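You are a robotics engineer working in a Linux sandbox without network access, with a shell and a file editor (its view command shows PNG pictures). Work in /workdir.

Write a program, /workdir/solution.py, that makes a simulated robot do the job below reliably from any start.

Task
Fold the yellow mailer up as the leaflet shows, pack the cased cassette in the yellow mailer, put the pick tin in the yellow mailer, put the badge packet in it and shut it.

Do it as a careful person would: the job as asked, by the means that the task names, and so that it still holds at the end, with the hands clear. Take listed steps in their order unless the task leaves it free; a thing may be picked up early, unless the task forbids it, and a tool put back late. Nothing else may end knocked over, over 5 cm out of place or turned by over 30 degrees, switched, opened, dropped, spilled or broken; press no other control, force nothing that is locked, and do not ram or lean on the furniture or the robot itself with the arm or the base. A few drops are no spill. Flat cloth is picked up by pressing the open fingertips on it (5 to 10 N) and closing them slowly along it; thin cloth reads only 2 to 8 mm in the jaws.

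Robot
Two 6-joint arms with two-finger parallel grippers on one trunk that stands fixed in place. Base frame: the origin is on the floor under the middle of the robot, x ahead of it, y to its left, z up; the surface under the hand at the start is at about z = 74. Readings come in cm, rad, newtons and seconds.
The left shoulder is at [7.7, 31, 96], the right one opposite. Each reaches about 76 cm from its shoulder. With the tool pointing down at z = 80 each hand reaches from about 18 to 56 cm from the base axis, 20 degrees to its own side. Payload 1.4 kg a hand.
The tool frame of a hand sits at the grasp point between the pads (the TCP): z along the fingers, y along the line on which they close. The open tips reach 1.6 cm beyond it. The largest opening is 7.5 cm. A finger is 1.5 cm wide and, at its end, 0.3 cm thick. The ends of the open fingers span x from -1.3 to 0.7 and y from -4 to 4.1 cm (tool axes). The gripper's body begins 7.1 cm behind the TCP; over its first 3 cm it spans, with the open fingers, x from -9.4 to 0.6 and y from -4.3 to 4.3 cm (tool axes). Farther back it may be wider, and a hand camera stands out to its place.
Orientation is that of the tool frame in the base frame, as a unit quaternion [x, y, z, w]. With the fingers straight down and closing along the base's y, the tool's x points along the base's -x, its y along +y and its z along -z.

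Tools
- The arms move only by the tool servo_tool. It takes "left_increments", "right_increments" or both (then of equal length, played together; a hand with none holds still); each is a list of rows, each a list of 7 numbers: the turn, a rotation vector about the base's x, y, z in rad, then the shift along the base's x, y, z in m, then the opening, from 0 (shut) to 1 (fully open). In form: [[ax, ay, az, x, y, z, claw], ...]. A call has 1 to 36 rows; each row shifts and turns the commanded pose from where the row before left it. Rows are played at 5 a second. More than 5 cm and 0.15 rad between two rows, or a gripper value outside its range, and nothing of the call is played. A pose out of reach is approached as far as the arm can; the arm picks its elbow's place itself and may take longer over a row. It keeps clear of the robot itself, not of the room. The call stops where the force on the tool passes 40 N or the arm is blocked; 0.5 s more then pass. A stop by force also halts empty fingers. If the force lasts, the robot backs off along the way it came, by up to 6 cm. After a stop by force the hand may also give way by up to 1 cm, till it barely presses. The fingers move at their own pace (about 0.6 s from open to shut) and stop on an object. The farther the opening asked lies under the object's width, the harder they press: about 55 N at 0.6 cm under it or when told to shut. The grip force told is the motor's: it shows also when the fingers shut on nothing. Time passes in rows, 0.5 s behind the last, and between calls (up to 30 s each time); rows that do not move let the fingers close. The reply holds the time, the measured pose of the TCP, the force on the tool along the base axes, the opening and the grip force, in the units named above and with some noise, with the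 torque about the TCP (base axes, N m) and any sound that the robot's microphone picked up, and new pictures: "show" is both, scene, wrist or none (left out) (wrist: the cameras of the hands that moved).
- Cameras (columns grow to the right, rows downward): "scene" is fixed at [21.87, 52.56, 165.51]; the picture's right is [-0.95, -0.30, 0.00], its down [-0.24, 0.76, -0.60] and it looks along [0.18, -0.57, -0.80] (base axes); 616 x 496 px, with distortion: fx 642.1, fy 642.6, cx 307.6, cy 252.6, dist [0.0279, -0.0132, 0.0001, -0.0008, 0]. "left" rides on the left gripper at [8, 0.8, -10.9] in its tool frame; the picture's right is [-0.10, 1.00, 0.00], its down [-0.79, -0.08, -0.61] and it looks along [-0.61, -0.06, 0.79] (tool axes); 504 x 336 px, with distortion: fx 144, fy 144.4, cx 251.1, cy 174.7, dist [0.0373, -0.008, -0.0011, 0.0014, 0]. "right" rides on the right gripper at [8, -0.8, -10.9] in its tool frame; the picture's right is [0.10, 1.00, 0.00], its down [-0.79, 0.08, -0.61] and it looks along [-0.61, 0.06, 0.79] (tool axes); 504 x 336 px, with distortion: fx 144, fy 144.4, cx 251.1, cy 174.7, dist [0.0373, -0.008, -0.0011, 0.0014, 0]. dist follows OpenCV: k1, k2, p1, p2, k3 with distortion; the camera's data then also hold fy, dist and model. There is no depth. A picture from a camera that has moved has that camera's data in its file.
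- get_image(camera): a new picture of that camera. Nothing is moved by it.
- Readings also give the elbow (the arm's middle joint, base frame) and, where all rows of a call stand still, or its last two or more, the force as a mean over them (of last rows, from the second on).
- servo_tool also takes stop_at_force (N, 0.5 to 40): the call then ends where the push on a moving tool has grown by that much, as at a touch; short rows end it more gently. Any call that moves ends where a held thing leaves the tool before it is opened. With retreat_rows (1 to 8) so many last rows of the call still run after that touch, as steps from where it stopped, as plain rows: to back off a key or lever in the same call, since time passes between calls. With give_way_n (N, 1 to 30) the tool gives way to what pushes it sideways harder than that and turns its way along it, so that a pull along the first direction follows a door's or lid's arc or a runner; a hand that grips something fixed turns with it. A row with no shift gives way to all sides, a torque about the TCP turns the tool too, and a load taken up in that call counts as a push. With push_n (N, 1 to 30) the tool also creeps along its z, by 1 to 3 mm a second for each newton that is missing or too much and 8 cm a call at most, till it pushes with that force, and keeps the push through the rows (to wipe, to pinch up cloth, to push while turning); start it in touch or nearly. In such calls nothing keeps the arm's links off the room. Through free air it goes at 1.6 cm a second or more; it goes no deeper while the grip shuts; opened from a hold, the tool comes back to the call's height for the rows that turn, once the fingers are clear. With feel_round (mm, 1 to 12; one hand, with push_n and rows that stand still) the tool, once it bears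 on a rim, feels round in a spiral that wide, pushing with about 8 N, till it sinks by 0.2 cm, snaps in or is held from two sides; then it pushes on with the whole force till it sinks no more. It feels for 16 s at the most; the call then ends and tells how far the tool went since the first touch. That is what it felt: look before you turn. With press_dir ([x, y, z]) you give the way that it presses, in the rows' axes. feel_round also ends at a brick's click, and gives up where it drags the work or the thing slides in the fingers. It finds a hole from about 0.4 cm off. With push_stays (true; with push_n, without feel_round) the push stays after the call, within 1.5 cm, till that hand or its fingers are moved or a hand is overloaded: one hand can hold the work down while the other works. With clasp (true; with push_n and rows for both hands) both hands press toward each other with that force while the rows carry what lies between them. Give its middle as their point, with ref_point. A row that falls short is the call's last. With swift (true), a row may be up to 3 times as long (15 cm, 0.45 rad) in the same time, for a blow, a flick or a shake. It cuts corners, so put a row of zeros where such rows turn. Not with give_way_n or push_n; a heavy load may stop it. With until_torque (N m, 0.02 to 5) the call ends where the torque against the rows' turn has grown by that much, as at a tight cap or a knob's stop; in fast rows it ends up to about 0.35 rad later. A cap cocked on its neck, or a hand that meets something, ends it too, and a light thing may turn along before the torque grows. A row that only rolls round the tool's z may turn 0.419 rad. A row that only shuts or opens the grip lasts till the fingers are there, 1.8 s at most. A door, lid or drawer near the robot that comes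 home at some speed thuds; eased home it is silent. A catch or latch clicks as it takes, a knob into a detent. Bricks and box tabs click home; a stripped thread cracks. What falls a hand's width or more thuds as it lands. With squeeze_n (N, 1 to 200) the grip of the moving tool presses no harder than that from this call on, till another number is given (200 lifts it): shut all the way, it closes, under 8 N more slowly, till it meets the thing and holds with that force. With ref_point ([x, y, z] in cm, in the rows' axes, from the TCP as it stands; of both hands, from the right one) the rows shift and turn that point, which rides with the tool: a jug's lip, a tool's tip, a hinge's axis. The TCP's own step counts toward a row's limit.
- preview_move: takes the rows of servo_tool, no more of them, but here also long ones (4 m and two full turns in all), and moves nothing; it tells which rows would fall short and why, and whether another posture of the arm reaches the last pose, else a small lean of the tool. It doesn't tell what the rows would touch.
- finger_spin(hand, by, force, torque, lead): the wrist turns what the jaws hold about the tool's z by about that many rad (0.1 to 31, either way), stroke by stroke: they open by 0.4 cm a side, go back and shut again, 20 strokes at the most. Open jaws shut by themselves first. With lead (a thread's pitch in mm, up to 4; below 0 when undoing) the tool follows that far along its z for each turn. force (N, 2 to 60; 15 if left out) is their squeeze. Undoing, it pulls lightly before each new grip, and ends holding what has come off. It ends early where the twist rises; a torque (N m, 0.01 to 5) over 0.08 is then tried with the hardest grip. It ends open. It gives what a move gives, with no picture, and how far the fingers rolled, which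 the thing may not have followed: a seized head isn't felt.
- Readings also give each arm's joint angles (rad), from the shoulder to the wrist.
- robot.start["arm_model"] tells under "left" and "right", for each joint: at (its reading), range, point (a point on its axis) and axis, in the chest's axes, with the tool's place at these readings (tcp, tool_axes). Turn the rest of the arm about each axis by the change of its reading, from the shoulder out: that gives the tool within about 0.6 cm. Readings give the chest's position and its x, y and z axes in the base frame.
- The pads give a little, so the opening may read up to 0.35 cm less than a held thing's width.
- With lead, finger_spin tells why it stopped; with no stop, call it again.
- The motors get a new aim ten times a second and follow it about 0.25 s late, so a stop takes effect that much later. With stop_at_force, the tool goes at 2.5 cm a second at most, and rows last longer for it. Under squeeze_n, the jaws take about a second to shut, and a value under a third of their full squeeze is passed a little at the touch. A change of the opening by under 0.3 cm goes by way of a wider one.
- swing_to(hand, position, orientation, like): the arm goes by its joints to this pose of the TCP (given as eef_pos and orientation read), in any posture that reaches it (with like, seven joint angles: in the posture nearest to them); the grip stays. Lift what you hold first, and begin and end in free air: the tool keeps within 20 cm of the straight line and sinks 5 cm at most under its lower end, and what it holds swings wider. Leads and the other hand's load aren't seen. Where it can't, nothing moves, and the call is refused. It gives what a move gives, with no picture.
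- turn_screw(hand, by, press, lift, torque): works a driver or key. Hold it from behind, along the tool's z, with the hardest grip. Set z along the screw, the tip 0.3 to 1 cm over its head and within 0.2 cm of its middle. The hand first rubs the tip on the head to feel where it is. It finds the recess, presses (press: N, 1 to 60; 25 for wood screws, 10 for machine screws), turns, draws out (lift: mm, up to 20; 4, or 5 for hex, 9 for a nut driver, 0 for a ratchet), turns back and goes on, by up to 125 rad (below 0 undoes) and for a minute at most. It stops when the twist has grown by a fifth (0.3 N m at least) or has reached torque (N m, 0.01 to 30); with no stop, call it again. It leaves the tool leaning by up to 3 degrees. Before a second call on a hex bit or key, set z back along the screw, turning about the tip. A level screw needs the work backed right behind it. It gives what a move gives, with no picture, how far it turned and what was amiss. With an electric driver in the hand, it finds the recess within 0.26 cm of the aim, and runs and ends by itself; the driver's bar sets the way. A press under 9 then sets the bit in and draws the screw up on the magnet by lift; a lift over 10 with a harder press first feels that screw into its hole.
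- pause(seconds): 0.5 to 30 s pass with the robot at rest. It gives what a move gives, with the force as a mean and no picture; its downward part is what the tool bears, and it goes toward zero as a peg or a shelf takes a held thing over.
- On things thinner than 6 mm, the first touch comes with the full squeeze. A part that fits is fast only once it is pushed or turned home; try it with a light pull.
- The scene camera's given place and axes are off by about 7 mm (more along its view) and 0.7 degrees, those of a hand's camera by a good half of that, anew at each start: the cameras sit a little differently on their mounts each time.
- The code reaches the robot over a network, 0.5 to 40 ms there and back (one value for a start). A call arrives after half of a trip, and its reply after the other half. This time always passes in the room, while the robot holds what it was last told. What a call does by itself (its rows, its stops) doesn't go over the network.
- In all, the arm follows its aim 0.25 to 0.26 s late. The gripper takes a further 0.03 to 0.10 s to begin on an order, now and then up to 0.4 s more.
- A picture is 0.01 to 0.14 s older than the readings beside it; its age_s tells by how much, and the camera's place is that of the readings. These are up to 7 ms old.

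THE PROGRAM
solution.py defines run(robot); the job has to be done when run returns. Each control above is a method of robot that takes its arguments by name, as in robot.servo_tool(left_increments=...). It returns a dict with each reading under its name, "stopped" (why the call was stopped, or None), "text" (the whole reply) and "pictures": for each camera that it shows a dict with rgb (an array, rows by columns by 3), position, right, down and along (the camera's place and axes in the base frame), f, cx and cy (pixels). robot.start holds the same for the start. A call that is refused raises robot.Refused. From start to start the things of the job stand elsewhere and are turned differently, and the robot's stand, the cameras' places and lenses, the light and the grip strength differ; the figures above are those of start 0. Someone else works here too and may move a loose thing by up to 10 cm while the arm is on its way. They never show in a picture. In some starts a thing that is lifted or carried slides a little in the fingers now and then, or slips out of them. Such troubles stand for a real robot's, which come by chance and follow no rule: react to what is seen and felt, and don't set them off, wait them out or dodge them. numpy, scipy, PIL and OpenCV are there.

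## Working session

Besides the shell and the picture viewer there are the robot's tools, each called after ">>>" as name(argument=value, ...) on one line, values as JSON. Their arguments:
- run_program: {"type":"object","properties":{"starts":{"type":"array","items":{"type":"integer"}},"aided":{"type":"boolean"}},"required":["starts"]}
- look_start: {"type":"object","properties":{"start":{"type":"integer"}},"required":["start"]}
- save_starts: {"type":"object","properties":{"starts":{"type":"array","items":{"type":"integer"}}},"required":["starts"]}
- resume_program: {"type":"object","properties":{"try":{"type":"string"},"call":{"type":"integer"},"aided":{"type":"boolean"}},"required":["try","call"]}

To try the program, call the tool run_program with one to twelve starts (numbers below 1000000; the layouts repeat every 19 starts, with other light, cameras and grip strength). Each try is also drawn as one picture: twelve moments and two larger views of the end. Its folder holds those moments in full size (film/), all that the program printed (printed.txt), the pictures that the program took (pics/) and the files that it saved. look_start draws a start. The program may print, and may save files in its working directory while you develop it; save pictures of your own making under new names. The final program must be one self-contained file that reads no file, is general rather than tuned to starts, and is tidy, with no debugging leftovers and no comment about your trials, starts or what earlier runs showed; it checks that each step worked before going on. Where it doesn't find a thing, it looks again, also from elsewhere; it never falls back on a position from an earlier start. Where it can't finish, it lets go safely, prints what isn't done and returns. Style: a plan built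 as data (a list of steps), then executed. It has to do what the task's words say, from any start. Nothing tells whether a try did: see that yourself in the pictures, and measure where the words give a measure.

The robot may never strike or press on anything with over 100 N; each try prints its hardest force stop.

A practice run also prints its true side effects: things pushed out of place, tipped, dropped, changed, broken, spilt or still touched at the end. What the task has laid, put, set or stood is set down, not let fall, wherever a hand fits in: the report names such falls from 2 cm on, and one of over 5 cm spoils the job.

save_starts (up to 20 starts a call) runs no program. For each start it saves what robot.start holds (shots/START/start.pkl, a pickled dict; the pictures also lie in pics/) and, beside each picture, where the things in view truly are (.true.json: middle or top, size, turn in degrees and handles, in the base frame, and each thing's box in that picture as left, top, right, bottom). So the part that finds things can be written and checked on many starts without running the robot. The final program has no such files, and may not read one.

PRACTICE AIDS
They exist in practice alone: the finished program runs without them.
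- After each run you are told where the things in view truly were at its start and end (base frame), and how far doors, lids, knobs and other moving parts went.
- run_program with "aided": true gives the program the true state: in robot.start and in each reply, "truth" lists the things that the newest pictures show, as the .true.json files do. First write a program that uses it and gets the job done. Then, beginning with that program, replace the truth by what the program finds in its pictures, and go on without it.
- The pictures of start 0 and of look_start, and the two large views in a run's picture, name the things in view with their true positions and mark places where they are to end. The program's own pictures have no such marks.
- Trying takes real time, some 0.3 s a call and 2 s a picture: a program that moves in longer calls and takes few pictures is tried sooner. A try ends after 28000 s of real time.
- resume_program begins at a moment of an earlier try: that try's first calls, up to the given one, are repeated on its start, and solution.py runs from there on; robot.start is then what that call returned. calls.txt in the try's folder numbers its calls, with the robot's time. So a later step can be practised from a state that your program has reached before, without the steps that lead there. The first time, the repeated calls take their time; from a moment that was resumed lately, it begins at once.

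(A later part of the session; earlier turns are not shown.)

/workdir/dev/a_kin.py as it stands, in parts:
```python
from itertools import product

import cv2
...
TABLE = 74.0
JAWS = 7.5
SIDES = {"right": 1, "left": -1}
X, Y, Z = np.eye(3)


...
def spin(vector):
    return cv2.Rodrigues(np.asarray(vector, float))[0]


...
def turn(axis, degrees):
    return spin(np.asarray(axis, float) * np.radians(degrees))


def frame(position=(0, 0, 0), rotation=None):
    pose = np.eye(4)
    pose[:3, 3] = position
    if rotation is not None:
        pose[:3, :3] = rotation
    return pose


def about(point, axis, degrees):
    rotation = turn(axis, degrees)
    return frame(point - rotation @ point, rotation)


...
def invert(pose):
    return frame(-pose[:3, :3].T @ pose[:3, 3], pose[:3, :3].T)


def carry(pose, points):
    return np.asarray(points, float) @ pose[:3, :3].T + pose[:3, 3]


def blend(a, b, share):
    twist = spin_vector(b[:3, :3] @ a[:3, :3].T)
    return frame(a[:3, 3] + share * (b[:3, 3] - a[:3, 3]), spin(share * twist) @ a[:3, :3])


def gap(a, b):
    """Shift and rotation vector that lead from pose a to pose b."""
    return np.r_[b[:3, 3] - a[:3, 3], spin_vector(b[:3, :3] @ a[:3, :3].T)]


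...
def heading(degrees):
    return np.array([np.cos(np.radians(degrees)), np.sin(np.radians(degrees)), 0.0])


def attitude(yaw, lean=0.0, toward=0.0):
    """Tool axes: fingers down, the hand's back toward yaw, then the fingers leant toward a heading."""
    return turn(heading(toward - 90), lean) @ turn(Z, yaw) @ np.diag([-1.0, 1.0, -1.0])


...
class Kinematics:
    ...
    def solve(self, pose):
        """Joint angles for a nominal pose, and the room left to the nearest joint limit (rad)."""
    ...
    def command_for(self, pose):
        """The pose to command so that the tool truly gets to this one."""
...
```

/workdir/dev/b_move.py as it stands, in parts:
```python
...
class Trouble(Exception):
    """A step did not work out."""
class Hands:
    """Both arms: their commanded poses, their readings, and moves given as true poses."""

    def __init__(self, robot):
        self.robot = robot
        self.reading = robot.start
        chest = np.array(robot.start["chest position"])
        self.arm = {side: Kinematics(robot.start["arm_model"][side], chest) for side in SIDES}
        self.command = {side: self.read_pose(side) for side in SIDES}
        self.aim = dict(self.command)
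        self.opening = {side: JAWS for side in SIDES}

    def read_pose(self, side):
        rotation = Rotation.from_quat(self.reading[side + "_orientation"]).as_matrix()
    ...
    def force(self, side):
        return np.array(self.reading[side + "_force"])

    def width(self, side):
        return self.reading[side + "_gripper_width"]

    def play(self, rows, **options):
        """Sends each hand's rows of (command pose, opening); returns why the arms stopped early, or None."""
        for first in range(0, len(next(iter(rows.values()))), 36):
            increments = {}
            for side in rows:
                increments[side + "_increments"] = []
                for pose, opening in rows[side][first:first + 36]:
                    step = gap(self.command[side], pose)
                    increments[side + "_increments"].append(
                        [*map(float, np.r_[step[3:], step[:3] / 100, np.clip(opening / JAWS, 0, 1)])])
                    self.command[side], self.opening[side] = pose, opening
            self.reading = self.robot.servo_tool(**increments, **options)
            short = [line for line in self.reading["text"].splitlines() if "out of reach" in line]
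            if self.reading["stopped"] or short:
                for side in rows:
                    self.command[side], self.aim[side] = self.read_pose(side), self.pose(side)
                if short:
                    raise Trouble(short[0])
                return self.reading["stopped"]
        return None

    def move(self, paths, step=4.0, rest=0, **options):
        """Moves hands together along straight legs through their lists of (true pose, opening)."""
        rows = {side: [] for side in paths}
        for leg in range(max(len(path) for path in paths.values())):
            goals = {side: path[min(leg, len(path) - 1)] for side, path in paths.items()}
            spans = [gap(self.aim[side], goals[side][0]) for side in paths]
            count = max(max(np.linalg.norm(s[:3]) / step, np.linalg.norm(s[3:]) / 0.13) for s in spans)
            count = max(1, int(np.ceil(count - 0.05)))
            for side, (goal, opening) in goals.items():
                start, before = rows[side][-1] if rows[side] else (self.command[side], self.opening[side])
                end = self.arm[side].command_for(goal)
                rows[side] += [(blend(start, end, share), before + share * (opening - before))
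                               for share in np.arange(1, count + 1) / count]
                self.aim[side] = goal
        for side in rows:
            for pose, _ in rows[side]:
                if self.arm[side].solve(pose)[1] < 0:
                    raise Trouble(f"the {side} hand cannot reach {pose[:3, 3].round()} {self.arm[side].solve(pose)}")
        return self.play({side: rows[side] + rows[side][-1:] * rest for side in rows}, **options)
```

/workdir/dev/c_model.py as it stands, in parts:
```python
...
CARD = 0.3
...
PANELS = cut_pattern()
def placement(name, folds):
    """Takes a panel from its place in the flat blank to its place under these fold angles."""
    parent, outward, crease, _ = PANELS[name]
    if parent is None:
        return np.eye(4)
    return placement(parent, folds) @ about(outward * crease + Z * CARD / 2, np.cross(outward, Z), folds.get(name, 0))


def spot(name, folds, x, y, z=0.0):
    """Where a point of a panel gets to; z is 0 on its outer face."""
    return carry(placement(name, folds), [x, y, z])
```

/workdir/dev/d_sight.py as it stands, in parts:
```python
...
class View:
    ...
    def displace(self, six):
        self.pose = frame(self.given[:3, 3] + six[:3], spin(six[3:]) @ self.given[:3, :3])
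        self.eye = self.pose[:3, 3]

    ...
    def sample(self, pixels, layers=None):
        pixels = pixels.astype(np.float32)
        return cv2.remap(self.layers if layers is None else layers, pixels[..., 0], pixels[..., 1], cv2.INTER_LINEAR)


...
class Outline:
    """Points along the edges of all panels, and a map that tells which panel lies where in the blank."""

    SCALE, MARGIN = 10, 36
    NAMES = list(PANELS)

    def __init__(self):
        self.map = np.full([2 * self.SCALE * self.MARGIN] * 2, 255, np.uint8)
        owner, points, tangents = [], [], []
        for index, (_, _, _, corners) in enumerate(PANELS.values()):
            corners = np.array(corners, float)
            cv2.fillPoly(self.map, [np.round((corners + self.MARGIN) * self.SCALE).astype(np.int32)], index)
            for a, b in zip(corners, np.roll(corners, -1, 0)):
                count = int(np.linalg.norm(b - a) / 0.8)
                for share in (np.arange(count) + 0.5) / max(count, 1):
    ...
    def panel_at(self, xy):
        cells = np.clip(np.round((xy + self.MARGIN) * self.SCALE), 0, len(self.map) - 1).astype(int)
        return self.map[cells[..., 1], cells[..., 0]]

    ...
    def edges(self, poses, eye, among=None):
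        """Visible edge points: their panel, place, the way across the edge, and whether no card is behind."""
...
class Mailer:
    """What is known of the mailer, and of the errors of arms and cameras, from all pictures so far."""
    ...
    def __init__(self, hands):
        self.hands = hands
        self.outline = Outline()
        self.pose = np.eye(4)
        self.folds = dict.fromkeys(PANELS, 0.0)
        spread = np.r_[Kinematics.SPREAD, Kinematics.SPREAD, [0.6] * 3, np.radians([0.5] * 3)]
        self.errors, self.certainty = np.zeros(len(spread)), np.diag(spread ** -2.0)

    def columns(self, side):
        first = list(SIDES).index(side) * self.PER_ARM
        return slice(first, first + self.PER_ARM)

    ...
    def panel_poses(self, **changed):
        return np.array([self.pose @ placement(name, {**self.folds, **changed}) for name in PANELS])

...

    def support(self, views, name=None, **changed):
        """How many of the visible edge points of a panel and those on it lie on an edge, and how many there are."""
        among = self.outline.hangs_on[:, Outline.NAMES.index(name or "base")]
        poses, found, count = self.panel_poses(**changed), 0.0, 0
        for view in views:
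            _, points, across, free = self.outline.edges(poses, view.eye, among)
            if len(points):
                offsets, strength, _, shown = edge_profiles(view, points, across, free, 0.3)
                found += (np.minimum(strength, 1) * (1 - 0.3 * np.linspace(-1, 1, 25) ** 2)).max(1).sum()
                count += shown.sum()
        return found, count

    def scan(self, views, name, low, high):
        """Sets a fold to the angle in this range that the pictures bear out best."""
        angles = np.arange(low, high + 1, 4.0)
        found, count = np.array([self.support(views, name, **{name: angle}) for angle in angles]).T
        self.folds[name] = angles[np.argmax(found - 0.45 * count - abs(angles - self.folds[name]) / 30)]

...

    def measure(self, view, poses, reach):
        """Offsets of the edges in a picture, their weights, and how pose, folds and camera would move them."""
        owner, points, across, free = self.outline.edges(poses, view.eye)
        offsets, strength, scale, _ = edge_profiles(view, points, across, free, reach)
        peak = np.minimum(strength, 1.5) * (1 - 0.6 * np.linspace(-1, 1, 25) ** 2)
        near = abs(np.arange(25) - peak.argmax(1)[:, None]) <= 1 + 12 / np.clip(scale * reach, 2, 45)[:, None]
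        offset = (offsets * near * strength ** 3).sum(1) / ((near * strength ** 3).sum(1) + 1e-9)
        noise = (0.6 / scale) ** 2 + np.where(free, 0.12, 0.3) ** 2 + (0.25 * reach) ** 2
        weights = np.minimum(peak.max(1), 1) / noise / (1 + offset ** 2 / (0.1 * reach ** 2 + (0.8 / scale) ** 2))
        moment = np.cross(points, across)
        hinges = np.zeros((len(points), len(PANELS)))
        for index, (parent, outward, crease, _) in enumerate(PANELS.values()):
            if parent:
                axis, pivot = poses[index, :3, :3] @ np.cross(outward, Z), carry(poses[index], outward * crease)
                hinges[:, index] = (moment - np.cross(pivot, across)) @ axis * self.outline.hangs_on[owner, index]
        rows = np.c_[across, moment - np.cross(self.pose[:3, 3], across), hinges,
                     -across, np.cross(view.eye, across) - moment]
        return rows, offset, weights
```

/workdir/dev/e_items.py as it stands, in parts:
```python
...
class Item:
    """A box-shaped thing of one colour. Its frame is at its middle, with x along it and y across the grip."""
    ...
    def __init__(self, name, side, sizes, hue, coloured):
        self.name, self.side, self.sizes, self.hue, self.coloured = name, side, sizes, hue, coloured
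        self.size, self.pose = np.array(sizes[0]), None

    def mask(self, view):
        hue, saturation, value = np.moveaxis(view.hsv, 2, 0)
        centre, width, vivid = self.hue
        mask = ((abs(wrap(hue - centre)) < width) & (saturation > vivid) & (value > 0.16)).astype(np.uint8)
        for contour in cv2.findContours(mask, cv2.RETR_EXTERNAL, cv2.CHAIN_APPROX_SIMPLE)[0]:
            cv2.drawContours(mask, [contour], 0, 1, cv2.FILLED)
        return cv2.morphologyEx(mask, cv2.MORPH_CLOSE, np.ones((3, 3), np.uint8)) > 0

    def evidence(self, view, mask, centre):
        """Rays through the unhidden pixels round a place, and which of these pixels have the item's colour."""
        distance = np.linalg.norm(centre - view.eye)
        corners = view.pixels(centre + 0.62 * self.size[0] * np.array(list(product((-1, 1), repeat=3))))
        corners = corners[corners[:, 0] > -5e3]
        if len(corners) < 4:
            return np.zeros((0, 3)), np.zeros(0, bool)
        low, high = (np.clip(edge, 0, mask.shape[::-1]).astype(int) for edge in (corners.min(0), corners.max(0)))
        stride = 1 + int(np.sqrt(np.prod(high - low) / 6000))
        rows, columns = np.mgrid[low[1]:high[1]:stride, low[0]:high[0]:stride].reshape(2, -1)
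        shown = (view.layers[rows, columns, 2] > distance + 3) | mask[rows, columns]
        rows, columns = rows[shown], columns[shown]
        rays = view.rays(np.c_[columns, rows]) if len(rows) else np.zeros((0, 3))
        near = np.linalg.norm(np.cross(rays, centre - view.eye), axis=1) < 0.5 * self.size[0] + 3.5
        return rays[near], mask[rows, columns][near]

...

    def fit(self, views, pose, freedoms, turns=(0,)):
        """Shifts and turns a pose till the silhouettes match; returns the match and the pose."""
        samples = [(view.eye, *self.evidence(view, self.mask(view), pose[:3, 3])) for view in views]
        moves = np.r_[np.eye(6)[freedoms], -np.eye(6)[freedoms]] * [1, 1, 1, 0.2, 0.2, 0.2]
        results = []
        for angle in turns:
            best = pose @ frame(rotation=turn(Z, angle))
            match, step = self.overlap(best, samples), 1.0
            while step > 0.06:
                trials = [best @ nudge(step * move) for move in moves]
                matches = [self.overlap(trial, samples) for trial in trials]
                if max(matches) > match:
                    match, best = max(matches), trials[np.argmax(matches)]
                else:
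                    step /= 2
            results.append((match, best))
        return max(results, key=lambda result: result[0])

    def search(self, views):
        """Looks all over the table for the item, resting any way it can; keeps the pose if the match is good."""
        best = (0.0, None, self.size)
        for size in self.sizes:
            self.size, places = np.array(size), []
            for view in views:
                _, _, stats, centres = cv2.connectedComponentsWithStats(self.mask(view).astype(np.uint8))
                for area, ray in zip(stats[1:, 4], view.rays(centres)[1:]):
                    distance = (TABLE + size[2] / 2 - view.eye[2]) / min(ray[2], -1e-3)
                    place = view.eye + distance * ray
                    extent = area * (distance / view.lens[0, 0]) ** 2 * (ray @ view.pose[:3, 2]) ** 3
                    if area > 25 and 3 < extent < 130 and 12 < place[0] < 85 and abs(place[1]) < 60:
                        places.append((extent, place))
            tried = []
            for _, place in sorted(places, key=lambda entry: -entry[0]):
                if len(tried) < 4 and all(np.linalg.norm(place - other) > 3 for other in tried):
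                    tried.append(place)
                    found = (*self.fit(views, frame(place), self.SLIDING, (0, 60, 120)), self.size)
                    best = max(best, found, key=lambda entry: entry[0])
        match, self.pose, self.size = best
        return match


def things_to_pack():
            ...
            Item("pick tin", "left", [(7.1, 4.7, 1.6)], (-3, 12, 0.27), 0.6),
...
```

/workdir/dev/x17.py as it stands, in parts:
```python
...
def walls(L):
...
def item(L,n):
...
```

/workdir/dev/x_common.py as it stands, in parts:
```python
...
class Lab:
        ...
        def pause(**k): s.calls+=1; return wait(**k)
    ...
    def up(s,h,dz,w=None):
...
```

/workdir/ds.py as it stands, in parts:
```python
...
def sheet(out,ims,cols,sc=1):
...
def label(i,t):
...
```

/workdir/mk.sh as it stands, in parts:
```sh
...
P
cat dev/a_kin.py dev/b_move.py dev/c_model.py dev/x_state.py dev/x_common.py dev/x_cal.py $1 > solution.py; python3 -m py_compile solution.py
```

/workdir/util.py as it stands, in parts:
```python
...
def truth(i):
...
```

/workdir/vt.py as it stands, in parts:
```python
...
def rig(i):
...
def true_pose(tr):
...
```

View /workdir/v/a.png

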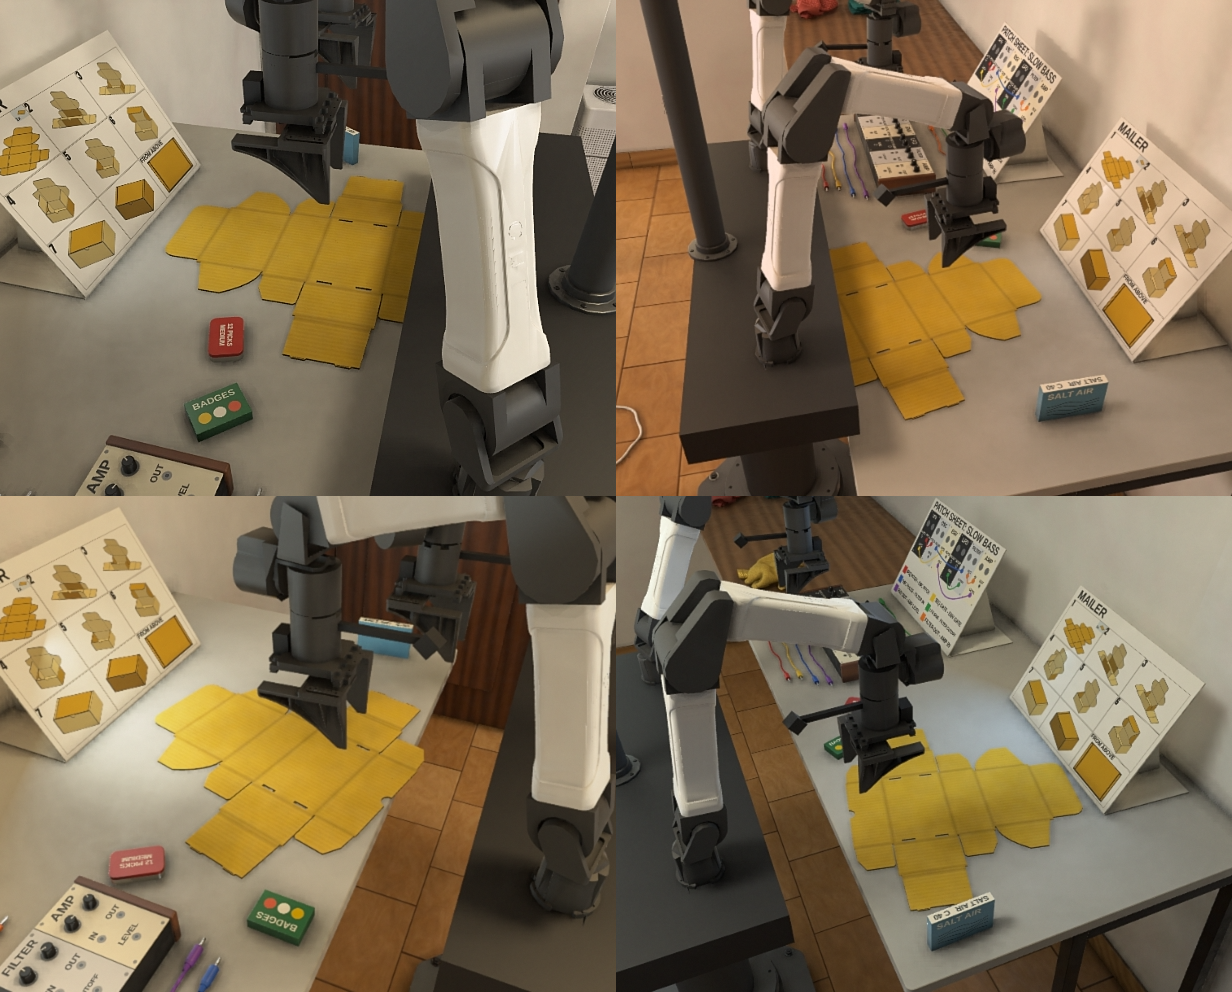

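```bash
cd /workdir; python3 - <<'E'
s=open('dev/d_sight.py').read()
old=s[s.index('    def search(self, views):'):s.index('    def support(')]
new='''    def search(self, views, radius, swing):
        """Finds the mailer on the table, within a radius and a turn of where it was, by the yellow in the pictures."""
        owner = self.outline.panel_at(Outline.GRID[:, :2])
        flat, owner = Outline.GRID[owner < 255], owner[owner < 255]
        poses = np.array([placement(name, self.folds) for name in PANELS])[owner]
        points = np.einsum("nij,nj->ni", poses[:, :3, :3], flat) + poses[:, :3, 3]
        for cell, angle in ((2.5, 10), (1, 3)):
            steps = np.arange(-round(radius / cell), round(radius / cell) + 1) * cell
            shifts, best = np.array([[x, y, 0] for x in steps for y in steps]), (-np.inf, None)
            for yaw in np.arange(-round(swing / angle), round(swing / angle) + 1) * angle:
                pose = level(self.pose) @ frame(rotation=turn(Z, yaw))
                places, score = carry(pose, points) + shifts[:, None], 0
                for view in views:
                    seen = view.sample(view.pixels(places))
                    shown = seen[..., 2] > np.linalg.norm(places - view.eye, axis=2)
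                    score = score + (np.clip((seen[..., 0] - 0.55) * 10, -1, 1) * shown).sum(1)
                best = max(best, (score.max(), frame(shifts[score.argmax()]) @ pose), key=lambda entry: entry[0])
            self.pose, radius, swing = best[1], 3, 9

    def track(self, views, doubt, ranges):
        """Fits the pose, known to within doubt, and the folds named in ranges; tells if the pictures bear it out."""
        unsure = np.any([self.outline.hangs_on[:, Outline.NAMES.index(name)] for name in ranges] or [False], axis=0)
        spread = (doubt, doubt, 0.1, 1, 1, 3 * doubt)
        before = self.pose, dict(self.folds)
        for radius in (0, 12):
            self.pose, self.folds = level(before[0]), dict(before[1])
            if radius:
                self.search(views, radius, 40)
            self.fit(views, np.geomspace(1.5 * doubt + 0.5, 0.5, 6), spread, among=~unsure & np.ones(len(PANELS), bool))
            for name, (low, high) in ranges.items():
                self.scan(views, name, low, high)
            result = self.fit(views, (1, 0.7, 0.5, 0.4, 0.3), spread, dict.fromkeys(ranges, 6))
            found, count = self.support(views)
            self.quality = found / (count + 15)
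            if self.quality > 0.55:
                self.errors, self.certainty = result
                for side in SIDES:
                    self.hands.arm[side].error = self.errors[self.columns(side)]
                return True
        self.pose, self.folds = before
        return False

'''
s=s.replace(old,new)
old=s[s.index('    def fit(self, views'):s.index('    def measure(')]
new='''    def fit(self, views, reaches, doubt, loose=(), among=None):
        """Moves pose and folds onto the edges seen, and returns what these tell of the errors."""
        known, first = len(self.errors), 6 + len(PANELS)
        slack = [0.05 if name in self.locked else dict(loose).get(name, 1.5) for name in PANELS]
        spread = np.r_[doubt[:3], np.radians([*doubt[3:], *slack]), np.ones(known), np.tile(self.WOBBLE, len(views))]
        shared = slice(first, first + known)
        prior = np.diag(spread ** -2.0)
        prior[shared, shared] = self.certainty
        start, start_folds, change = self.pose, np.array(list(self.folds.values())), np.zeros(len(spread))
        for reach in reaches:
            normal, pull, poses = prior.copy(), -prior @ change, self.panel_poses()
            for index, view in enumerate(views):
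                own = slice(first + known + 6 * index, first + known + 6 * index + 6)
                view.displace(view.slope @ (self.errors + change[shared]) + change[own])
                rows, offsets, weights = self.measure(view, poses, reach, among)
                mapping = np.zeros((first + 6, len(spread)))
                mapping[:first, :first] = np.eye(first)
                mapping[first:, shared], mapping[first:, own] = view.slope, np.eye(6)
                normal += mapping.T @ (rows.T * weights @ rows) @ mapping
                pull += mapping.T @ (rows.T * weights @ offsets)
            change += np.linalg.solve(normal, pull)
            self.pose = frame(start[:3, 3] + change[:3], spin(change[3:6]) @ start[:3, :3])
            self.folds = dict(zip(PANELS, start_folds + np.degrees(change[6:first])))
        return self.errors + change[shared], np.linalg.inv(np.linalg.inv(normal)[shared, shared])

'''
s=s.replace(old,new)
s=s.replace('''    def measure(self, view, poses, reach):''','''    def measure(self, view, poses, reach, among):''').replace('''self.outline.edges(poses, view.eye)
        offsets, strength, scale''','''self.outline.edges(poses, view.eye, among)
        offsets, strength, scale''')
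s=s.replace('''    NAMES = list(PANELS)
''','''    NAMES = list(PANELS)
    GRID = np.array([[x, y, 0] for x in np.arange(-24, 25, 3) for y in np.arange(-12, 32, 2.5)], float)
''')
s=s.replace('''        self.pose = np.eye(4)
        self.folds = dict.fromkeys(PANELS, 0.0)
''','''        self.pose = frame((38, 0, TABLE))
        self.folds, self.locked = dict.fromkeys(PANELS, 0.0), set()
''')
open('dev/d_sight.py','w').write(s)
s=open('dev/a_kin.py').read()
s=s.replace('''def attitude(''','''def bearing(pose):
    """The heading of a pose's x axis."""
    return np.degrees(np.arctan2(pose[1, 0], pose[0, 0]))


def level(pose):
    """The pose set down flat on the table."""
    return frame((*pose[:2, 3], TABLE), turn(Z, bearing(pose)))


def attitude(''')
open('dev/a_kin.py','w').write(s)
E
cat >> dev/e_items.py <<'E'


# ---------------------------------------------------------------- free room on the table

class Room:
    """A map, in cells of half a cm, of where the table is free of everything but the things of the job."""

    CELL, CORNER, SHAPE = 0.5, np.array([10.0, -60.0]), (160, 240)

    def __init__(self, views, mailer, items):
        ground = np.dstack([*np.mgrid[:self.SHAPE[0], :self.SHAPE[1]] * self.CELL + self.CORNER[:, None, None],
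                            np.full(self.SHAPE, TABLE)])
        busy, seen = 0, 0
        for view in views:
            pixels, distance = view.pixels(ground), np.linalg.norm(ground - view.eye, axis=2)
            layers, hsv = view.sample(pixels), view.sample(pixels, view.hsv)
            shown = cv2.erode((layers[..., 2] > distance).astype(np.uint8), np.ones((5, 5), np.uint8))
            contrast = cv2.morphologyEx(layers[..., 1], cv2.MORPH_GRADIENT, np.ones((3, 3), np.uint8))
            weight = shown * (view.lens[0, 0] / distance) ** 2 * (view.eye[2] - TABLE) / distance
            busy, seen = busy + weight * ((contrast > 0.13) | (hsv[..., 1] > 0.3)), seen + weight
        plain = (seen > 0) & (busy < 0.5 * seen)
        blank = mailer.outline.panel_at(carry(invert(mailer.pose), ground)[..., :2]) < 255
        ours = blank | np.any([item.covers(ground, 1.0) for item in items], axis=0)
        ours = cv2.dilate(ours.astype(np.uint8), np.ones((7, 7), np.uint8)) > 0
        free = cv2.morphologyEx((plain | ours).astype(np.uint8), cv2.MORPH_OPEN, np.ones((5, 5), np.uint8))
        labels = cv2.connectedComponents(free, connectivity=4)[1]
        free = labels == np.bincount(labels[blank]).argmax()
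        first = free.argmax(0)[free.any(0)]
        self.near = self.CORNER[0] + self.CELL * np.median(first)
        self.free = free & (ground[..., 0] >= self.near)

    def is_free(self, points):
        cells = np.round((points[..., :2] - self.CORNER) / self.CELL).astype(int)
        cells = np.clip(cells, 0, np.array(self.SHAPE) - 1)
        return self.free[cells[..., 0], cells[..., 1]]

    def far(self, y):
        """How far ahead the table is free over the width of the lid."""
        xs = np.arange(45, 89, self.CELL)
        free = self.is_free(np.dstack(np.meshgrid(xs, y + np.arange(-9, 10))))
        return xs[np.argmax(np.r_[free.mean(0)[:-1] < 0.7, True])]
E
python3 - <<'E'
s=open('/workdir/dev/e_items.py').read()
s=s.replace('''    def mask(self, view):''','''    def covers(self, points, margin):
        return (abs(carry(invert(self.pose), points)[..., :2]) < self.size[:2] / 2 + margin).all(-1)

    def mask(self, view):''')
open('/workdir/dev/e_items.py','w').write(s)
E
cat > t7.py <<'E'
exec(open('vt.py').read())
from util import truth
ims=[]
for i in range(19):
    H,m=rig(i); tr=truth(i); V=[m.view(c,p) for c,p in H.reading['pictures'].items()]; t0=time.time()
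    m.search(V,25,180); t1=time.time(); e0=gap(true_pose(tr),m.pose); ok=m.track(V,2,{}); e=gap(true_pose(tr),m.pose); I=things_to_pack()
    for it in I: it.search(V)
    R=Room(V,m,I); yc=np.clip(tr['cased cassette']['centre'][1]+34,-8,4)
    print(i,e0[:2].round(1),np.degrees(e0[5]).round(),ok,round(m.quality,2),e[:2].round(1),R.near,R.far(yc),round(t1-t0,1))
    ims.append(label(np.dstack([R.free[::-1,::-1].astype(np.uint8)*200]*3),str(i)))
sheet('v/a.png',ims,5,1.2)
E
python3 t7.py
```

```text
0 [-0.8 -0.8] 0.0 True 0.83 [0.4 0.1] 20.5 69.0 1.6
1 [ 0.8 -1.1] -2.0 True 0.76 [ 1.1 -1. ] 31.5 81.0 1.4
2 [-1.2  1. ] 1.0 True 0.59 [-0.6  1.3] 29.5 77.5 1.5
3 [-1.5  0.1] -1.0 True 0.82 [-0.1 -0.6] 17.0 62.5 1.4
4 [ 2.  -0.1] -3.0 True 0.89 [ 1.1 -0.1] 17.5 65.5 1.3
5 [ 0.4 -1.4] 0.0 True 0.91 [ 0.6 -0.6] 21.5 70.5 1.3
6 [1.4 0.4] -4.0 True 0.6 [0.6 0.3] 16.5 65.0 1.3
7 [0.1 0.5] 1.0 False 0.5 [0.1 0.5] 25.5 74.0 1.3
8 [ 1.2 -0.5] 0.0 True 0.8 [ 0.  -0.2] 30.5 78.5 1.3
9 [0.  1.2] 6.0 True 0.87 [0.3 0.9] 25.5 75.0 1.2
10 [-1.3  0.1] 1.0 True 0.89 [ 0.5 -0.4] 17.25 64.5 1.1
11 [0.4 0.6] 0.0 True 0.93 [0.8 0.2] 22.5 68.5 1.2
12 [-1.6 -0.4] 3.0 True 0.85 [ 0.9 -0.8] 21.0 69.5 1.2
13 [-1.7  0.1] -3.0 True 0.89 [-0.2  0.5] 18.25 63.5 1.3
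14 [0.3 0.2] -1.0 True 0.66 [ 0.2 -0.5] 30.0 78.0 1.3
15 [-0.9 -0.8] 0.0 True 0.93 [ 0.2 -1. ] 21.0 63.5 1.2
16 [ 0.3 -1.7] 0.0 True 0.88 [ 0.3 -1.6] 30.5 79.5 1.2
17 [-1.4 -0.3] -3.0 True 0.71 [0.  0.6] 17.5 63.5 1.3
18 [-1.7  1.4] -4.0 True 0.89 [-0.   0.6] 15.5 63.5 1.4
```

View /workdir/v/a.png

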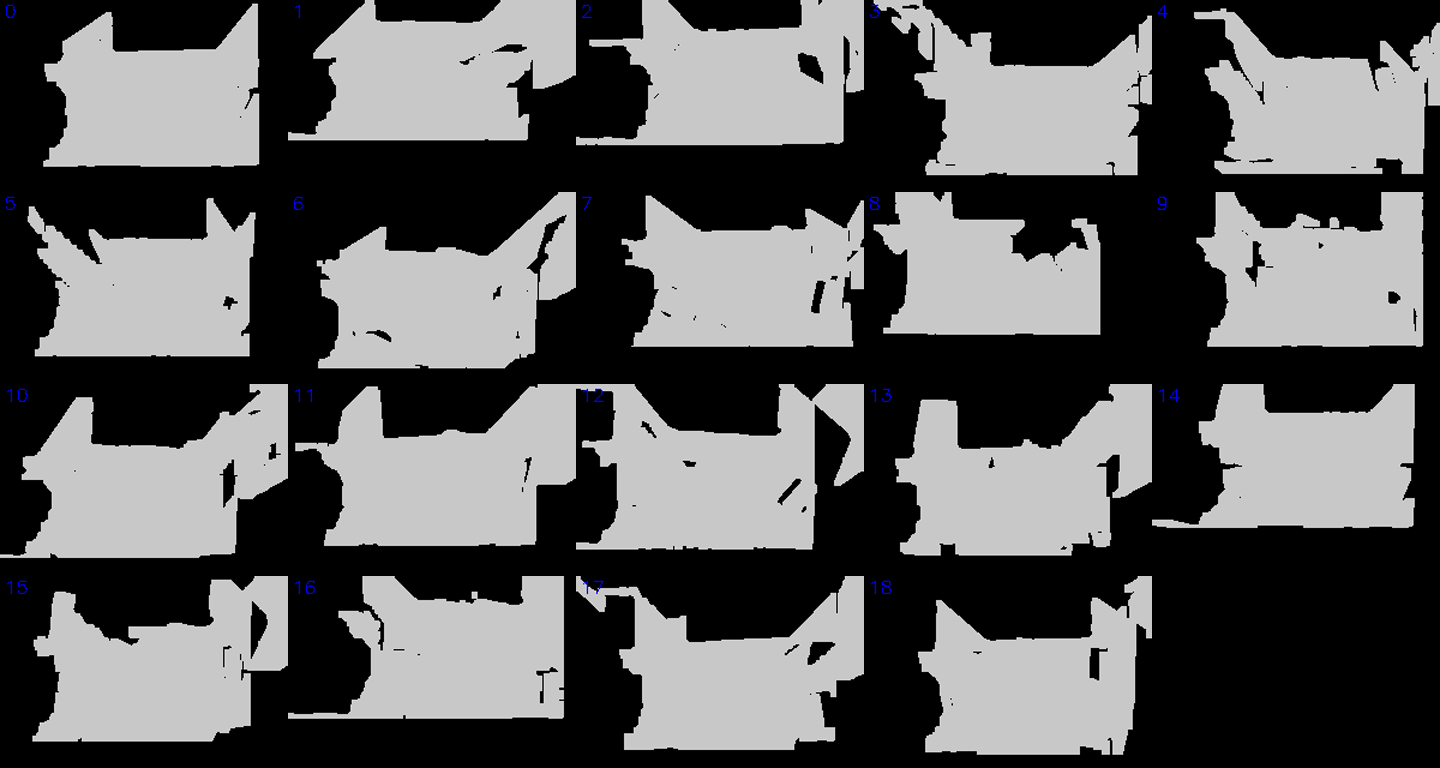

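```bash
cd /workdir; python3 - <<'E'
s=open('dev/d_sight.py').read()
old=s[s.index('    def track(self'):s.index('    def support(')]
new='''    def track(self, views, doubt, ranges):
        """Fits the pose, known to within doubt, and the folds named in ranges; tells if the pictures bear it out."""
        sure = ~self.outline.hangs_on[:, [Outline.NAMES.index(name) for name in ranges]].any(1)
        spread = (doubt, doubt, 0.1, 1, 1, 3 * doubt)
        before = self.pose, self.folds
        for radius in (0, 12):
            self.pose, self.folds = level(before[0]), dict(before[1])
            if radius:
                self.search(views, radius, 40)
            self.fit(views, np.geomspace(1.5 * doubt + 0.5, 0.5, int(5 + 2 * doubt)), spread, among=sure)
            for name, (low, high) in ranges.items():
                self.scan(views, name, low, high)
            self.fit(views, (1, 0.7, 0.5, 0.4), spread, dict.fromkeys(ranges, 6))
            found, count = np.array([self.support([view]) for view in views]).T
            if found.sum() > 0.55 * (count.sum() + 15):
                good = [view for view, agrees in zip(views, found > 0.5 * count) if agrees]
                self.errors, self.certainty = self.fit(good, (1, 0.6, 0.4, 0.3), spread, dict.fromkeys(ranges, 6))
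                for side in SIDES:
                    self.hands.arm[side].error = self.errors[self.columns(side)]
                for view in views:
                    view.displace(view.slope @ self.errors)
                return True
        self.pose, self.folds = before
        return False

'''
s=s.replace(old,new)
open('dev/d_sight.py','w').write(s)

s=open('dev/b_move.py').read()
s=s.replace('''    """Both arms: their commanded poses, their readings, and moves given as true poses."""
''','''    """Both arms: their commanded poses, their readings, and moves given as true poses."""

    CORNERS = np.array([*product((-9.4, 0.6), (-4.3, 4.3), (-7.1, -10)), *product((6.7, 9.3), (-2, 2), (-9.6, -12.2)),
                        *product((-7.4, -1.4), (-3, 3), [-20])])
''')
s=s.replace('''    def play(self''','''    def reaches(self, side, *poses):
        """Whether the arm gets to all these poses with the hand clear of the table and of the robot's shelf."""
        for pose in poses:
            x, y, z = carry(pose, self.CORNERS).T
            if z.min() < TABLE + 0.8 or np.any((x < 17) & (abs(y) < 43) & (z < 87.3)):
                return False
            if self.arm[side].solve(self.arm[side].command_for(pose))[1] < 0.05:
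                return False
        return True

    def play(self''')
s=s.replace(''' {self.arm[side].solve(pose)}")''','''")''')
open('dev/b_move.py','w').write(s)
s=open('dev/e_items.py').read()
s=s.replace("/ 6000))","/ 4000))")
open('dev/e_items.py','w').write(s)
s=open('dev/a_kin.py').read()
s=s.replace("from itertools import product\n","from collections import namedtuple\nfrom itertools import product\n")
s=s.replace('''SIDES = {"right": 1, "left": -1}
''','''SIDES = {"right": 1, "left": -1}
OTHER = {"right": "left", "left": "right"}
''')
open('dev/a_kin.py','w').write(s)
E
cat > dev/f_job.py <<'E'


# ---------------------------------------------------------------- the job at hand

WORLD = np.eye(4)


def put(point, rotation, aside=0.0, depth=1.6):
    """The pose of a tool so turned whose fingertip, this far aside of its middle, is at the point."""
    return frame(np.asarray(point) - rotation @ [0.05, aside, depth], rotation)


def leaning(x, y, z, lean=0):
    """In the mailer's frame: fingertips at a point, with the hand's back and its lean toward the lid."""
    return put((x, y, z), attitude(90, lean, 90))


def raised(pose, height):
    return frame((0, 0, height)) @ pose


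def backed(pose, distance):
    return pose @ frame((0, 0, -distance))


def squared(x, y):
    """The mailer's pose at a place on the table, with its lid away from the robot."""
    return frame((x, y, TABLE), turn(Z, -90))


class Job:
    """The robot and what it knows. Paths are lists of (tool pose, opening), by default in the mailer's frame."""

    def __init__(self, robot):
        self.robot = robot
        self.hands = Hands(robot)
        self.mailer = Mailer(self.hands)
        self.items = {item.name: item for item in things_to_pack()}
        self.room = None
        self.middle = -4.0
        self.unsure = {}

    @property
    def folds(self):
        return self.mailer.folds

    def views(self, *cameras):
        return [self.mailer.view(camera, self.robot.get_image(camera=camera)["pictures"][camera])
                for camera in cameras or ("scene", *SIDES)]

    def expect(self, name, angle, low, high):
        """Notes that a fold is about to change, so that the next look measures it."""
        self.folds[name], self.unsure[name] = angle, (low, high)

    def look(self, doubt=1.0):
        views = self.views()
        if not self.mailer.track(views, doubt, self.unsure):
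            raise Trouble("the mailer does not look as expected")
        self.unsure = {}
        return views

    def move(self, paths, base=None, **options):
        base = self.mailer.pose if base is None else base
        paths = {side: [(base @ pose, opening) for pose, opening in path] for side, path in paths.items()}
        stopped = self.hands.move(paths, **options)
        if stopped:
            raise Trouble(f"the arms stopped: {stopped}")

    def go(self, side, *path, **options):
        self.move({side: path}, **options)

    def aim(self, side):
        return invert(self.mailer.pose) @ self.hands.aim[side]

    def grip(self, side, opening, **options):
        self.go(side, (self.aim(side), opening), **options)

    def pinch(self, side, low, high, **options):
        """Shuts the fingers and makes sure that they hold something of about this thickness."""
        self.grip(side, 0, rest=2, **options)
        self.check_hold(side, low, high)

    def check_hold(self, side, low, high):
        if not low < self.hands.width(side) < high:
            raise Trouble(f"the {side} fingers read {self.hands.width(side):.1f} cm")

    def reaches(self, side, *poses):
        return self.hands.reaches(side, *[self.mailer.pose @ pose for pose in poses])

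    def easiest(self, side, choices, poses_for):
        """The first choice whose poses are all in reach."""
        for choice in choices:
            if self.reaches(side, *poses_for(choice)):
                return choice
        raise Trouble(f"the work is out of the {side} hand's reach")

    def towards(self, place, share=1.0):
        """The motion, in the mailer's frame, that takes the mailer this share of the way to a place."""
        return invert(self.mailer.pose) @ blend(self.mailer.pose, place, np.clip(share, 0, 1))

    def hold_down(self, side, x, y, lean=0, opening=3, depth=2.4):
        """Presses the fingertips on card that lies on the table."""
        lean = self.easiest(side, range(lean, 50, 5), lambda lean: [leaning(x, y, z, lean) for z in (12, -depth)])
        self.go(side, (leaning(x, y, 12, lean), opening), (leaning(x, y, 1.5, lean), opening))
        self.go(side, (leaning(x, y, CARD - depth, lean), opening), step=0.7)

    def stand_by(self, *sides):
        """Takes hands up and out to the sides, from where their cameras see the work."""
        paths = {}
        for side in sides or SIDES:
            now, opening = self.hands.aim[side], self.hands.opening[side]
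            home = put((34, self.middle - SIDES[side] * 21, TABLE + 17), attitude(0, 20, 0))
            rise = max(0, TABLE + 13 - now[2, 3])
            ways = [frame(now[:3, 3] + rise * Z, blend(now, home, share)[:3, :3]) for share in (0, 0.25, 0.5, 1)]
            paths[side] = [(next((way for way in ways if self.hands.reaches(side, way)), home), opening), (home, 4)]
        self.move(paths, WORLD, squeeze_n=200)
E
cat > dev/g_items.py <<'E'


# ---------------------------------------------------------------- steps: looking round and making room

def survey(job):
    """Looks at the blank from several sides, which also calibrates the arms, then finds the rest."""
    mailer = job.mailer
    views = job.views()
    mailer.search(views, 25, 180)
    middle = np.clip(mailer.pose[1, 3], -12, 2)
    for x, aside, height, yaw, lean, toward in [(38, 12, 15, 0, 10, 0), (42, 17, 14, 0, 55, 90), (32, 15, 15, 70, 10, 0),
                                                (45, 12, 16, 0, 50, 0), (38, 29, 22, 0, 20, 0)]:
        job.move({side: [(put((x, middle - sign * aside, TABLE + height), attitude(sign * yaw, lean, sign * toward)), JAWS)]
                  for side, sign in SIDES.items()}, WORLD, rest=2)
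        views += job.views()
    mailer.search(views[::2], 12, 40)
    if not mailer.track(views, 3, {}):
        raise Trouble("the flat mailer is not to be seen")
    for item in job.items.values():
        if item.search(views[:3] + views[-6:]) < 0.45:
            find(job, item)
    job.room = Room(views, mailer, job.items.values())
    job.middle = np.clip(job.items["cased cassette"].pose[1, 3] + 34, -8, 4)


def find(job, item):
    """Looks for an item from more and more places."""
    sign = SIDES[item.side]
    for x, y in [(None, None), (36, 24), (46, 14), (30, 10), (44, 36), (30, 38)]:
        if x:
            job.go(item.side, (put((x, -sign * y, TABLE + 22), attitude(0, 25, 0)), JAWS), base=WORLD, rest=2)
        if item.search(job.views("scene", item.side)) > 0.55:
            return
    raise Trouble(f"the {item.name} is not to be seen")


def flat_place(job):
    """Where the blank is to lie for folding: on the table's edge at most, and short of what stands behind."""
    return squared(min(max(35, job.room.near + 6), job.room.far(job.middle) - 32), job.middle)


def in_the_way(job, item, points):
    """Which points the blank or a working hand will sweep over."""
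    flat = flat_place(job)
    places = [blend(job.mailer.pose, flat, share) for share in np.linspace(0, 1, 6)] + [squared(41, job.middle)]
    swept = np.any([job.mailer.outline.panel_at(carry(invert(place), points)[..., :2]) < 255 for place in places], 0)
    x, y, _ = np.moveaxis(carry(invert(flat), points), -1, 0)
    if item.size[2] > 3:
        return swept | ((abs(x) < 28) & (abs(y) < 20))
    return swept | ((abs(x) < 24) & (abs(y - 6) < 12)) | ((abs(x) < 29) & (abs(y - 2) < 5))


def make_room(job):
    for item in sorted(job.items.values(), key=lambda item: -abs(item.pose[1, 3] - job.middle)):
        if in_the_way(job, item, item.footprint(item.pose, 0.5, 0.5)).any():
            move_aside(job, item, lambda points: in_the_way(job, item, points))


def has_room(job):
    return not any(in_the_way(job, item, item.footprint(item.pose, 0, 0)).any() for item in job.items.values())


def square_up(job):
    """Slides the blank to its place with the fingertips of both hands pressed on it."""
    job.look(2)
    if is_square(job):
        return
    place = flat_place(job)
    motions = [job.towards(place, share) for share in np.linspace(0, 1, 6)]
    paths = {}
    for side, sign in SIDES.items():
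        def path_for(choice):
            x, y, lean = choice
            points = [carry(motion, (sign * x, y, -2.5)) for motion in motions]
            return [put(point, job.towards(place)[:3, :3] @ attitude(90, lean, 90)) for point in points]
        paths[side] = path_for(job.easiest(side, [(x, y, lean) for lean in (0, 15, 30) for x in (13, 16) for y in (0, -3, 3)],
                                           lambda choice: [raised(pose, z) for pose in path_for(choice) for z in (2, 14)]))
    job.move({side: [(raised(path[0], 14), 0)] for side, path in paths.items()})
    before = job.mailer.pose
    job.look(2)
    if np.linalg.norm(gap(before, job.mailer.pose)[:3]) > 2:
        raise Trouble("the mailer has been moved")
    job.move({side: [(raised(path[0], 4), 0)] for side, path in paths.items()}, before)
    job.move({side: [(pose, 0) for pose in path] for side, path in paths.items()}, before, step=1.0, rest=3)
    job.mailer.pose = place
    job.stand_by()
    job.look(3)


def is_square(job):
    offset = gap(job.mailer.pose, flat_place(job))
    return np.hypot(*offset[:2]) < 1.8 and abs(np.degrees(offset[5])) < 4


# ---------------------------------------------------------------- steps: picking and packing

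PACKING_LEANS = (20, 26)


def grasp(item, lean, skew=0, short=0):
    """The tool's pose in an item's frame."""
    height = max(item.size[2] - 2.5, 0.3 + 0.65 * np.sin(np.radians(lean)))
    return put((-short, 0, height - item.size[2] / 2), attitude(skew, lean, skew))


def choose_grasp(job, item, pose, leans, skews=(0, 12, -12), shorts=(0,)):
    """The plainest grasp in reach, as (the item's pose turned to suit, lean, skew, short); or None."""
    others = [other for other in job.items.values() if other is not item and other.pose is not None]
    for skew, short, lean, flip in product(skews, shorts, leans, (0, 180)):
        turned = pose @ frame(rotation=turn(Z, flip))
        tool = turned @ grasp(item, lean, skew, short)
        tips = carry(tool, list(product((-2, 0.7), (-4.3, 4.3), [1])))
        if job.hands.reaches(item.side, tool, raised(tool, 9)) and not any(o.covers(tips, 0).any() for o in others):
            return turned, lean, skew, short
    return None


def pick_up(job, item, leans, **freedom):
    """Grasps and lifts an item, looking again just before; returns the tool's pose in the item's frame."""
    side, opening = item.side, min(JAWS, item.size[1] + 3.3)
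    for _ in range(4):
        choice = choose_grasp(job, item, item.pose, leans, **freedom)
        if choice is None:
            raise Trouble(f"the {item.name} is out of reach")
        pose, lean, skew, short = choice
        tool = pose @ grasp(item, lean, skew, short)
        hover = raised(tool, 9 if item.size[2] > 3 else 7)
        if np.linalg.norm(gap(job.hands.aim[side], hover)[:3]) > 4:
            job.go(side, (raised(tool, 9), opening), base=WORLD)
        job.go(side, (hover, opening), base=WORLD, rest=2)
        match, item.pose = item.fit(job.views(side), pose, Item.SLIDING)
        change = gap(pose, item.pose)
        if match < 0.6:
            find(job, item)
        elif np.linalg.norm(change[:3]) < 2 and abs(change[5]) < 0.2:
            tool = item.pose @ grasp(item, lean, skew, short)
            job.go(side, (raised(tool, 4), opening), (tool, opening), base=WORLD, step=1.5)
            job.pinch(side, item.size[1] - 0.5, item.size[1] + 0.4, squeeze_n=25)
            job.go(side, (raised(tool, 4), 0), base=WORLD, step=1.5)
            return grasp(item, lean, 0, short)
    raise Trouble(f"the {item.name} keeps moving")


def set_down(job, item, tool, above, base):
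    """Lowers the held item till the tool is at this pose, lets go and backs out the same way."""
    side = item.side
    job.go(side, (above, 0), base=base, step=3)
    job.check_hold(side, item.size[1] - 0.5, item.size[1] + 0.4)
    job.go(side, (tool, 0), base=base, step=1.5, rest=2)
    opening = min(JAWS, job.hands.width(side) + 1.0)
    job.grip(side, opening, rest=2)
    job.go(side, (above, opening), base=base, step=1.5, squeeze_n=200)


def move_aside(job, item, barred):
    """Takes an item to the nearest free place that is not barred, if possible one that it can be packed from."""
    others = [other for other in job.items.values() if other is not item]
    places = []
    for x, y, yaw in product(np.arange(22, 62, 1.5), np.arange(-50, 50, 1.5), range(-90, 90, 30)):
        place = frame((x, y, item.pose[2, 3]), turn(Z, yaw))
        fingers = item.footprint(place, 0.5, 2.2)
        if y * SIDES[item.side] < 0 and job.room.is_free(fingers).all():
            places.append((np.linalg.norm(gap(item.pose, place)[:3]), place, fingers))
    places = [place for _, place, fingers in sorted(places, key=lambda entry: entry[0])
              if not any(other.covers(fingers, 0.5).any() for other in others)
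              and not barred(item.footprint(place, 1.5, 1.5)).any()]
    if not places:
        raise Trouble(f"there is no room for the {item.name}")
    held = pick_up(job, item, (0, 15, 30, 40, 48), skews=(0, 12, -12, 24, -24), shorts=(0, 1.5))
    turned = [place @ frame(rotation=turn(Z, flip)) for place in places for flip in (0, 180)]
    turned = [place for place in turned if job.hands.reaches(item.side, place @ held, raised(place @ held, 5))]
    place = next((place for place in turned if choose_grasp(job, item, place, PACKING_LEANS, (0,))),
                 turned[0] if turned else item.pose)
    set_down(job, item, place @ held, raised(place @ held, 4), WORLD)
    item.pose = place
    job.stand_by(item.side)


def pack(job, name, x):
    """Puts an item in the box: a standing one along the back wall, a lying one on the floor."""
    item = job.items[name]
    side, standing, small = item.side, item.size[2] > 3, item.size[0] < 8
    leans = PACKING_LEANS if small else (0, 10, 20)
    job.stand_by()
    job.look()
    find(job, item)
    if choose_grasp(job, item, item.pose, leans) is None:
        move_aside(job, item, lambda points: abs(carry(invert(job.mailer.pose), points)[..., 0]) < 19)
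    held = pick_up(job, item, leans)
    floor = CARD + item.size[2] / 2
    if standing:
        place = frame((x, 3.4, floor), turn(X, 6) @ turn(Z, 180))
    else:
        place = frame((x, -1.3, floor), turn(Z, 90 if small else 180))
    above = frame((0, -2.4 * standing, 10)) @ place @ held
    job.go(side, (raised(job.aim(side), 7), 0), (frame((SIDES[side] * 14, -1, 1)) @ above, 0), step=3)
    job.check_hold(side, item.size[1] - 0.5, item.size[1] + 0.4)
    set_down(job, item, place @ held, above, None)
    item.pose = job.mailer.pose @ place
    item.packed = item.shows(job.views(side)[0]) > 0.25
    job.stand_by(side)


def is_packed(job, name, x):
    return job.items[name].packed
E
python3 - <<'E'
s=open('/workdir/dev/e_items.py').read()
s=s.replace('''self.size, self.pose = np.array(sizes[0]), None
''','''self.size, self.pose, self.packed = np.array(sizes[0]), None, False

    def footprint(self, pose, along, across):
        """Points that cover the item at a pose, with these margins."""
        half = self.size[:2] / 2 + (along, across)
        return carry(pose, [(*(half * shares), 0) for shares in product(np.linspace(-1, 1, 7), repeat=2)])
''')
s=s.replace('''    def evidence(self''','''    def shows(self, view):
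        """The share of the item's body, where it is thought to be, that has its colour in a picture."""
        pixels = view.pixels(self.footprint(self.pose, -0.3, -0.3))
        return view.sample(pixels[None], self.mask(view).astype(np.float32)).mean()

    def evidence(self''')
open('/workdir/dev/e_items.py','w').write(s)
E
cat > dev/h_fold.py <<'E'


# ---------------------------------------------------------------- steps: folding up the tray

def springs_back_to(angle):
    """Where a fold comes to rest after it has been bent this far."""
    return 0.55 * (angle - 11)


def fold_back_ear(job, side):
    """One hand holds the blank; a finger of the other slips under the ear and lays it right over."""
    sign, helper, ear = SIDES[side], OTHER[side], f"{side} back ear"

    def finger(x, z, lean=62):
        return put((sign * x, 9.5, z), attitude(90, lean, 90 + sign * 90), -sign * 2.17), 3.75

    job.move({side: [finger(17, 12, 40)], helper: [(leaning(-sign * 5, 5, 12, 20), 4)]})
    job.hold_down(helper, -sign * 3.5, 9.5, lean=10, opening=4, depth=3.4)
    job.go(side, finger(16.5, 4))
    job.look()
    job.expect(ear, 90, 0, 120)
    job.go(side, finger(15.8, 2), finger(15.6, -0.4), step=1)
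    job.go(side, finger(12.6, -0.3), step=0.5)
    arc = [finger(*spot("right back ear", {"right back ear": angle}, 12.8, 0)[::2], max(52, 62 - angle / 10))
           for angle in (*range(10, 171, 16), 180, 190)]
    job.go(side, *arc, step=1.2)
    job.go(side, finger(6, 4, 52), finger(8, 8, 52), step=2)
    job.move({side: [finger(16, 13, 35)], helper: [(raised(job.aim(helper), 12), 4)]})
    job.look()


def back_ear_stands(job, side):
    return job.folds[f"{side} back ear"] > 72


def take_back_ear(job, leans):
    """Pinches the right back ear, the handle for the back wall; returns the tool's pose and its lean."""
    def at(lean):
        return put(spot("right back ear", job.folds, 12.5, 10.9, CARD / 2), attitude(90, lean, 90), depth=0.9)

    lean = job.easiest("right", leans, lambda lean: [at(lean), raised(at(lean), 7)])
    job.go("right", (raised(at(lean), 7), 3), rest=1)
    job.look()
    job.go("right", (raised(at(lean), 4), 3), (at(lean), 3), step=1.5)
    job.pinch("right", 0.1, 0.6)
    return at(lean), lean


def with_back_wall(job, tool, angle):
    """Where a tool that holds the back wall gets to as that is turned to an angle."""
    return placement("back wall", {"back wall": angle}) @ invert(placement("back wall", job.folds)) @ tool


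def crease_back_wall(job, rest, forward):
    """Bends the back wall up so that it stays at an angle, and takes the mailer forward meanwhile."""
    job.stand_by("left")
    tool, lean = take_back_ear(job, range(0, 40, 5))
    start = job.folds["back wall"]
    top = min(11 + (rest + 6) / 0.55, start + 78 - lean)
    end = springs_back_to(top)
    x = min(max(forward, job.room.near + 10.5), job.room.far(job.middle) - 32 + 0.27 * end)
    place = squared(x, job.middle)
    job.expect("back wall", start, 0, 70)
    angles = np.linspace(start, top, 9)[1:]
    job.go("right", *[(job.towards(place, (angle - start) / (top - start)) @ with_back_wall(job, tool, angle), 0)
                      for angle in angles], step=1.5, rest=10)
    job.go("right", *[(job.towards(place) @ with_back_wall(job, tool, angle), 0)
                      for angle in np.linspace(top, end + 2, 5)[1:]], step=1.5)
    job.mailer.pose, job.folds["back wall"] = place, end
    job.grip("right", 3, rest=1)
    job.go("right", (raised(backed(job.aim("right"), 4), 3), 3), step=2)
    job.look(1.5)


def back_wall_stays(job, rest, forward):
    return job.folds["back wall"] > rest - 4


def crease_front_wall(job):
    """The left hand holds the front wall down while the right tips the rest of the blank up."""
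    def thumb(z, x=-7):
        return put((x, -7.6, z), attitude(0, 20, 0)), 0

    job.go("left", thumb(12, -10))
    tool, lean = take_back_ear(job, range(0, 40, 5))

    def tipped(angle):
        return about(np.array([0, -5.9, CARD / 2]), X, angle) @ tool, 0

    job.go("left", thumb(8), thumb(1.5))
    job.go("left", thumb(-1.8), step=0.7)
    top = job.easiest("right", range(72, 40, -4), lambda angle: [tipped(angle)[0]])
    job.expect("front wall", 22, 0, 50)
    job.go("right", *[tipped(angle) for angle in np.linspace(0, top, 9)[1:]], step=1.5, rest=10)
    job.go("right", *[tipped(angle) for angle in np.linspace(top, 24, 6)[1:]], step=2)
    job.go("left", thumb(3), thumb(12, -12))
    job.go("right", *[tipped(angle) for angle in (16, 8, 0)], step=2, rest=2)
    job.look(1.5)
    job.grip("right", 3, rest=1)
    job.go("right", (raised(job.aim("right"), 7), 3), step=2)


def front_wall_is_creased(job):
    return job.folds["front wall"] > 15


def stand_front_wall(job):
    """The left hand pinches the front wall's edge and bends it far over, so that it springs back to upright."""
    def hand(angle, tilt, opening, along=5.5, inward=CARD / 2, slant=45, outer=False, sink=0.0):
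        axes = np.c_[np.cross(Z, heading(90 - slant)), Z, heading(90 - slant)]
        rotation = placement("front wall", {"front wall": tilt})[:3, :3] @ axes
        point = spot("front wall", {"front wall": angle}, -5, -5.9 - along, inward) - sink * Z
        return put(point, rotation, -opening / 2 * outer), opening

    def under():
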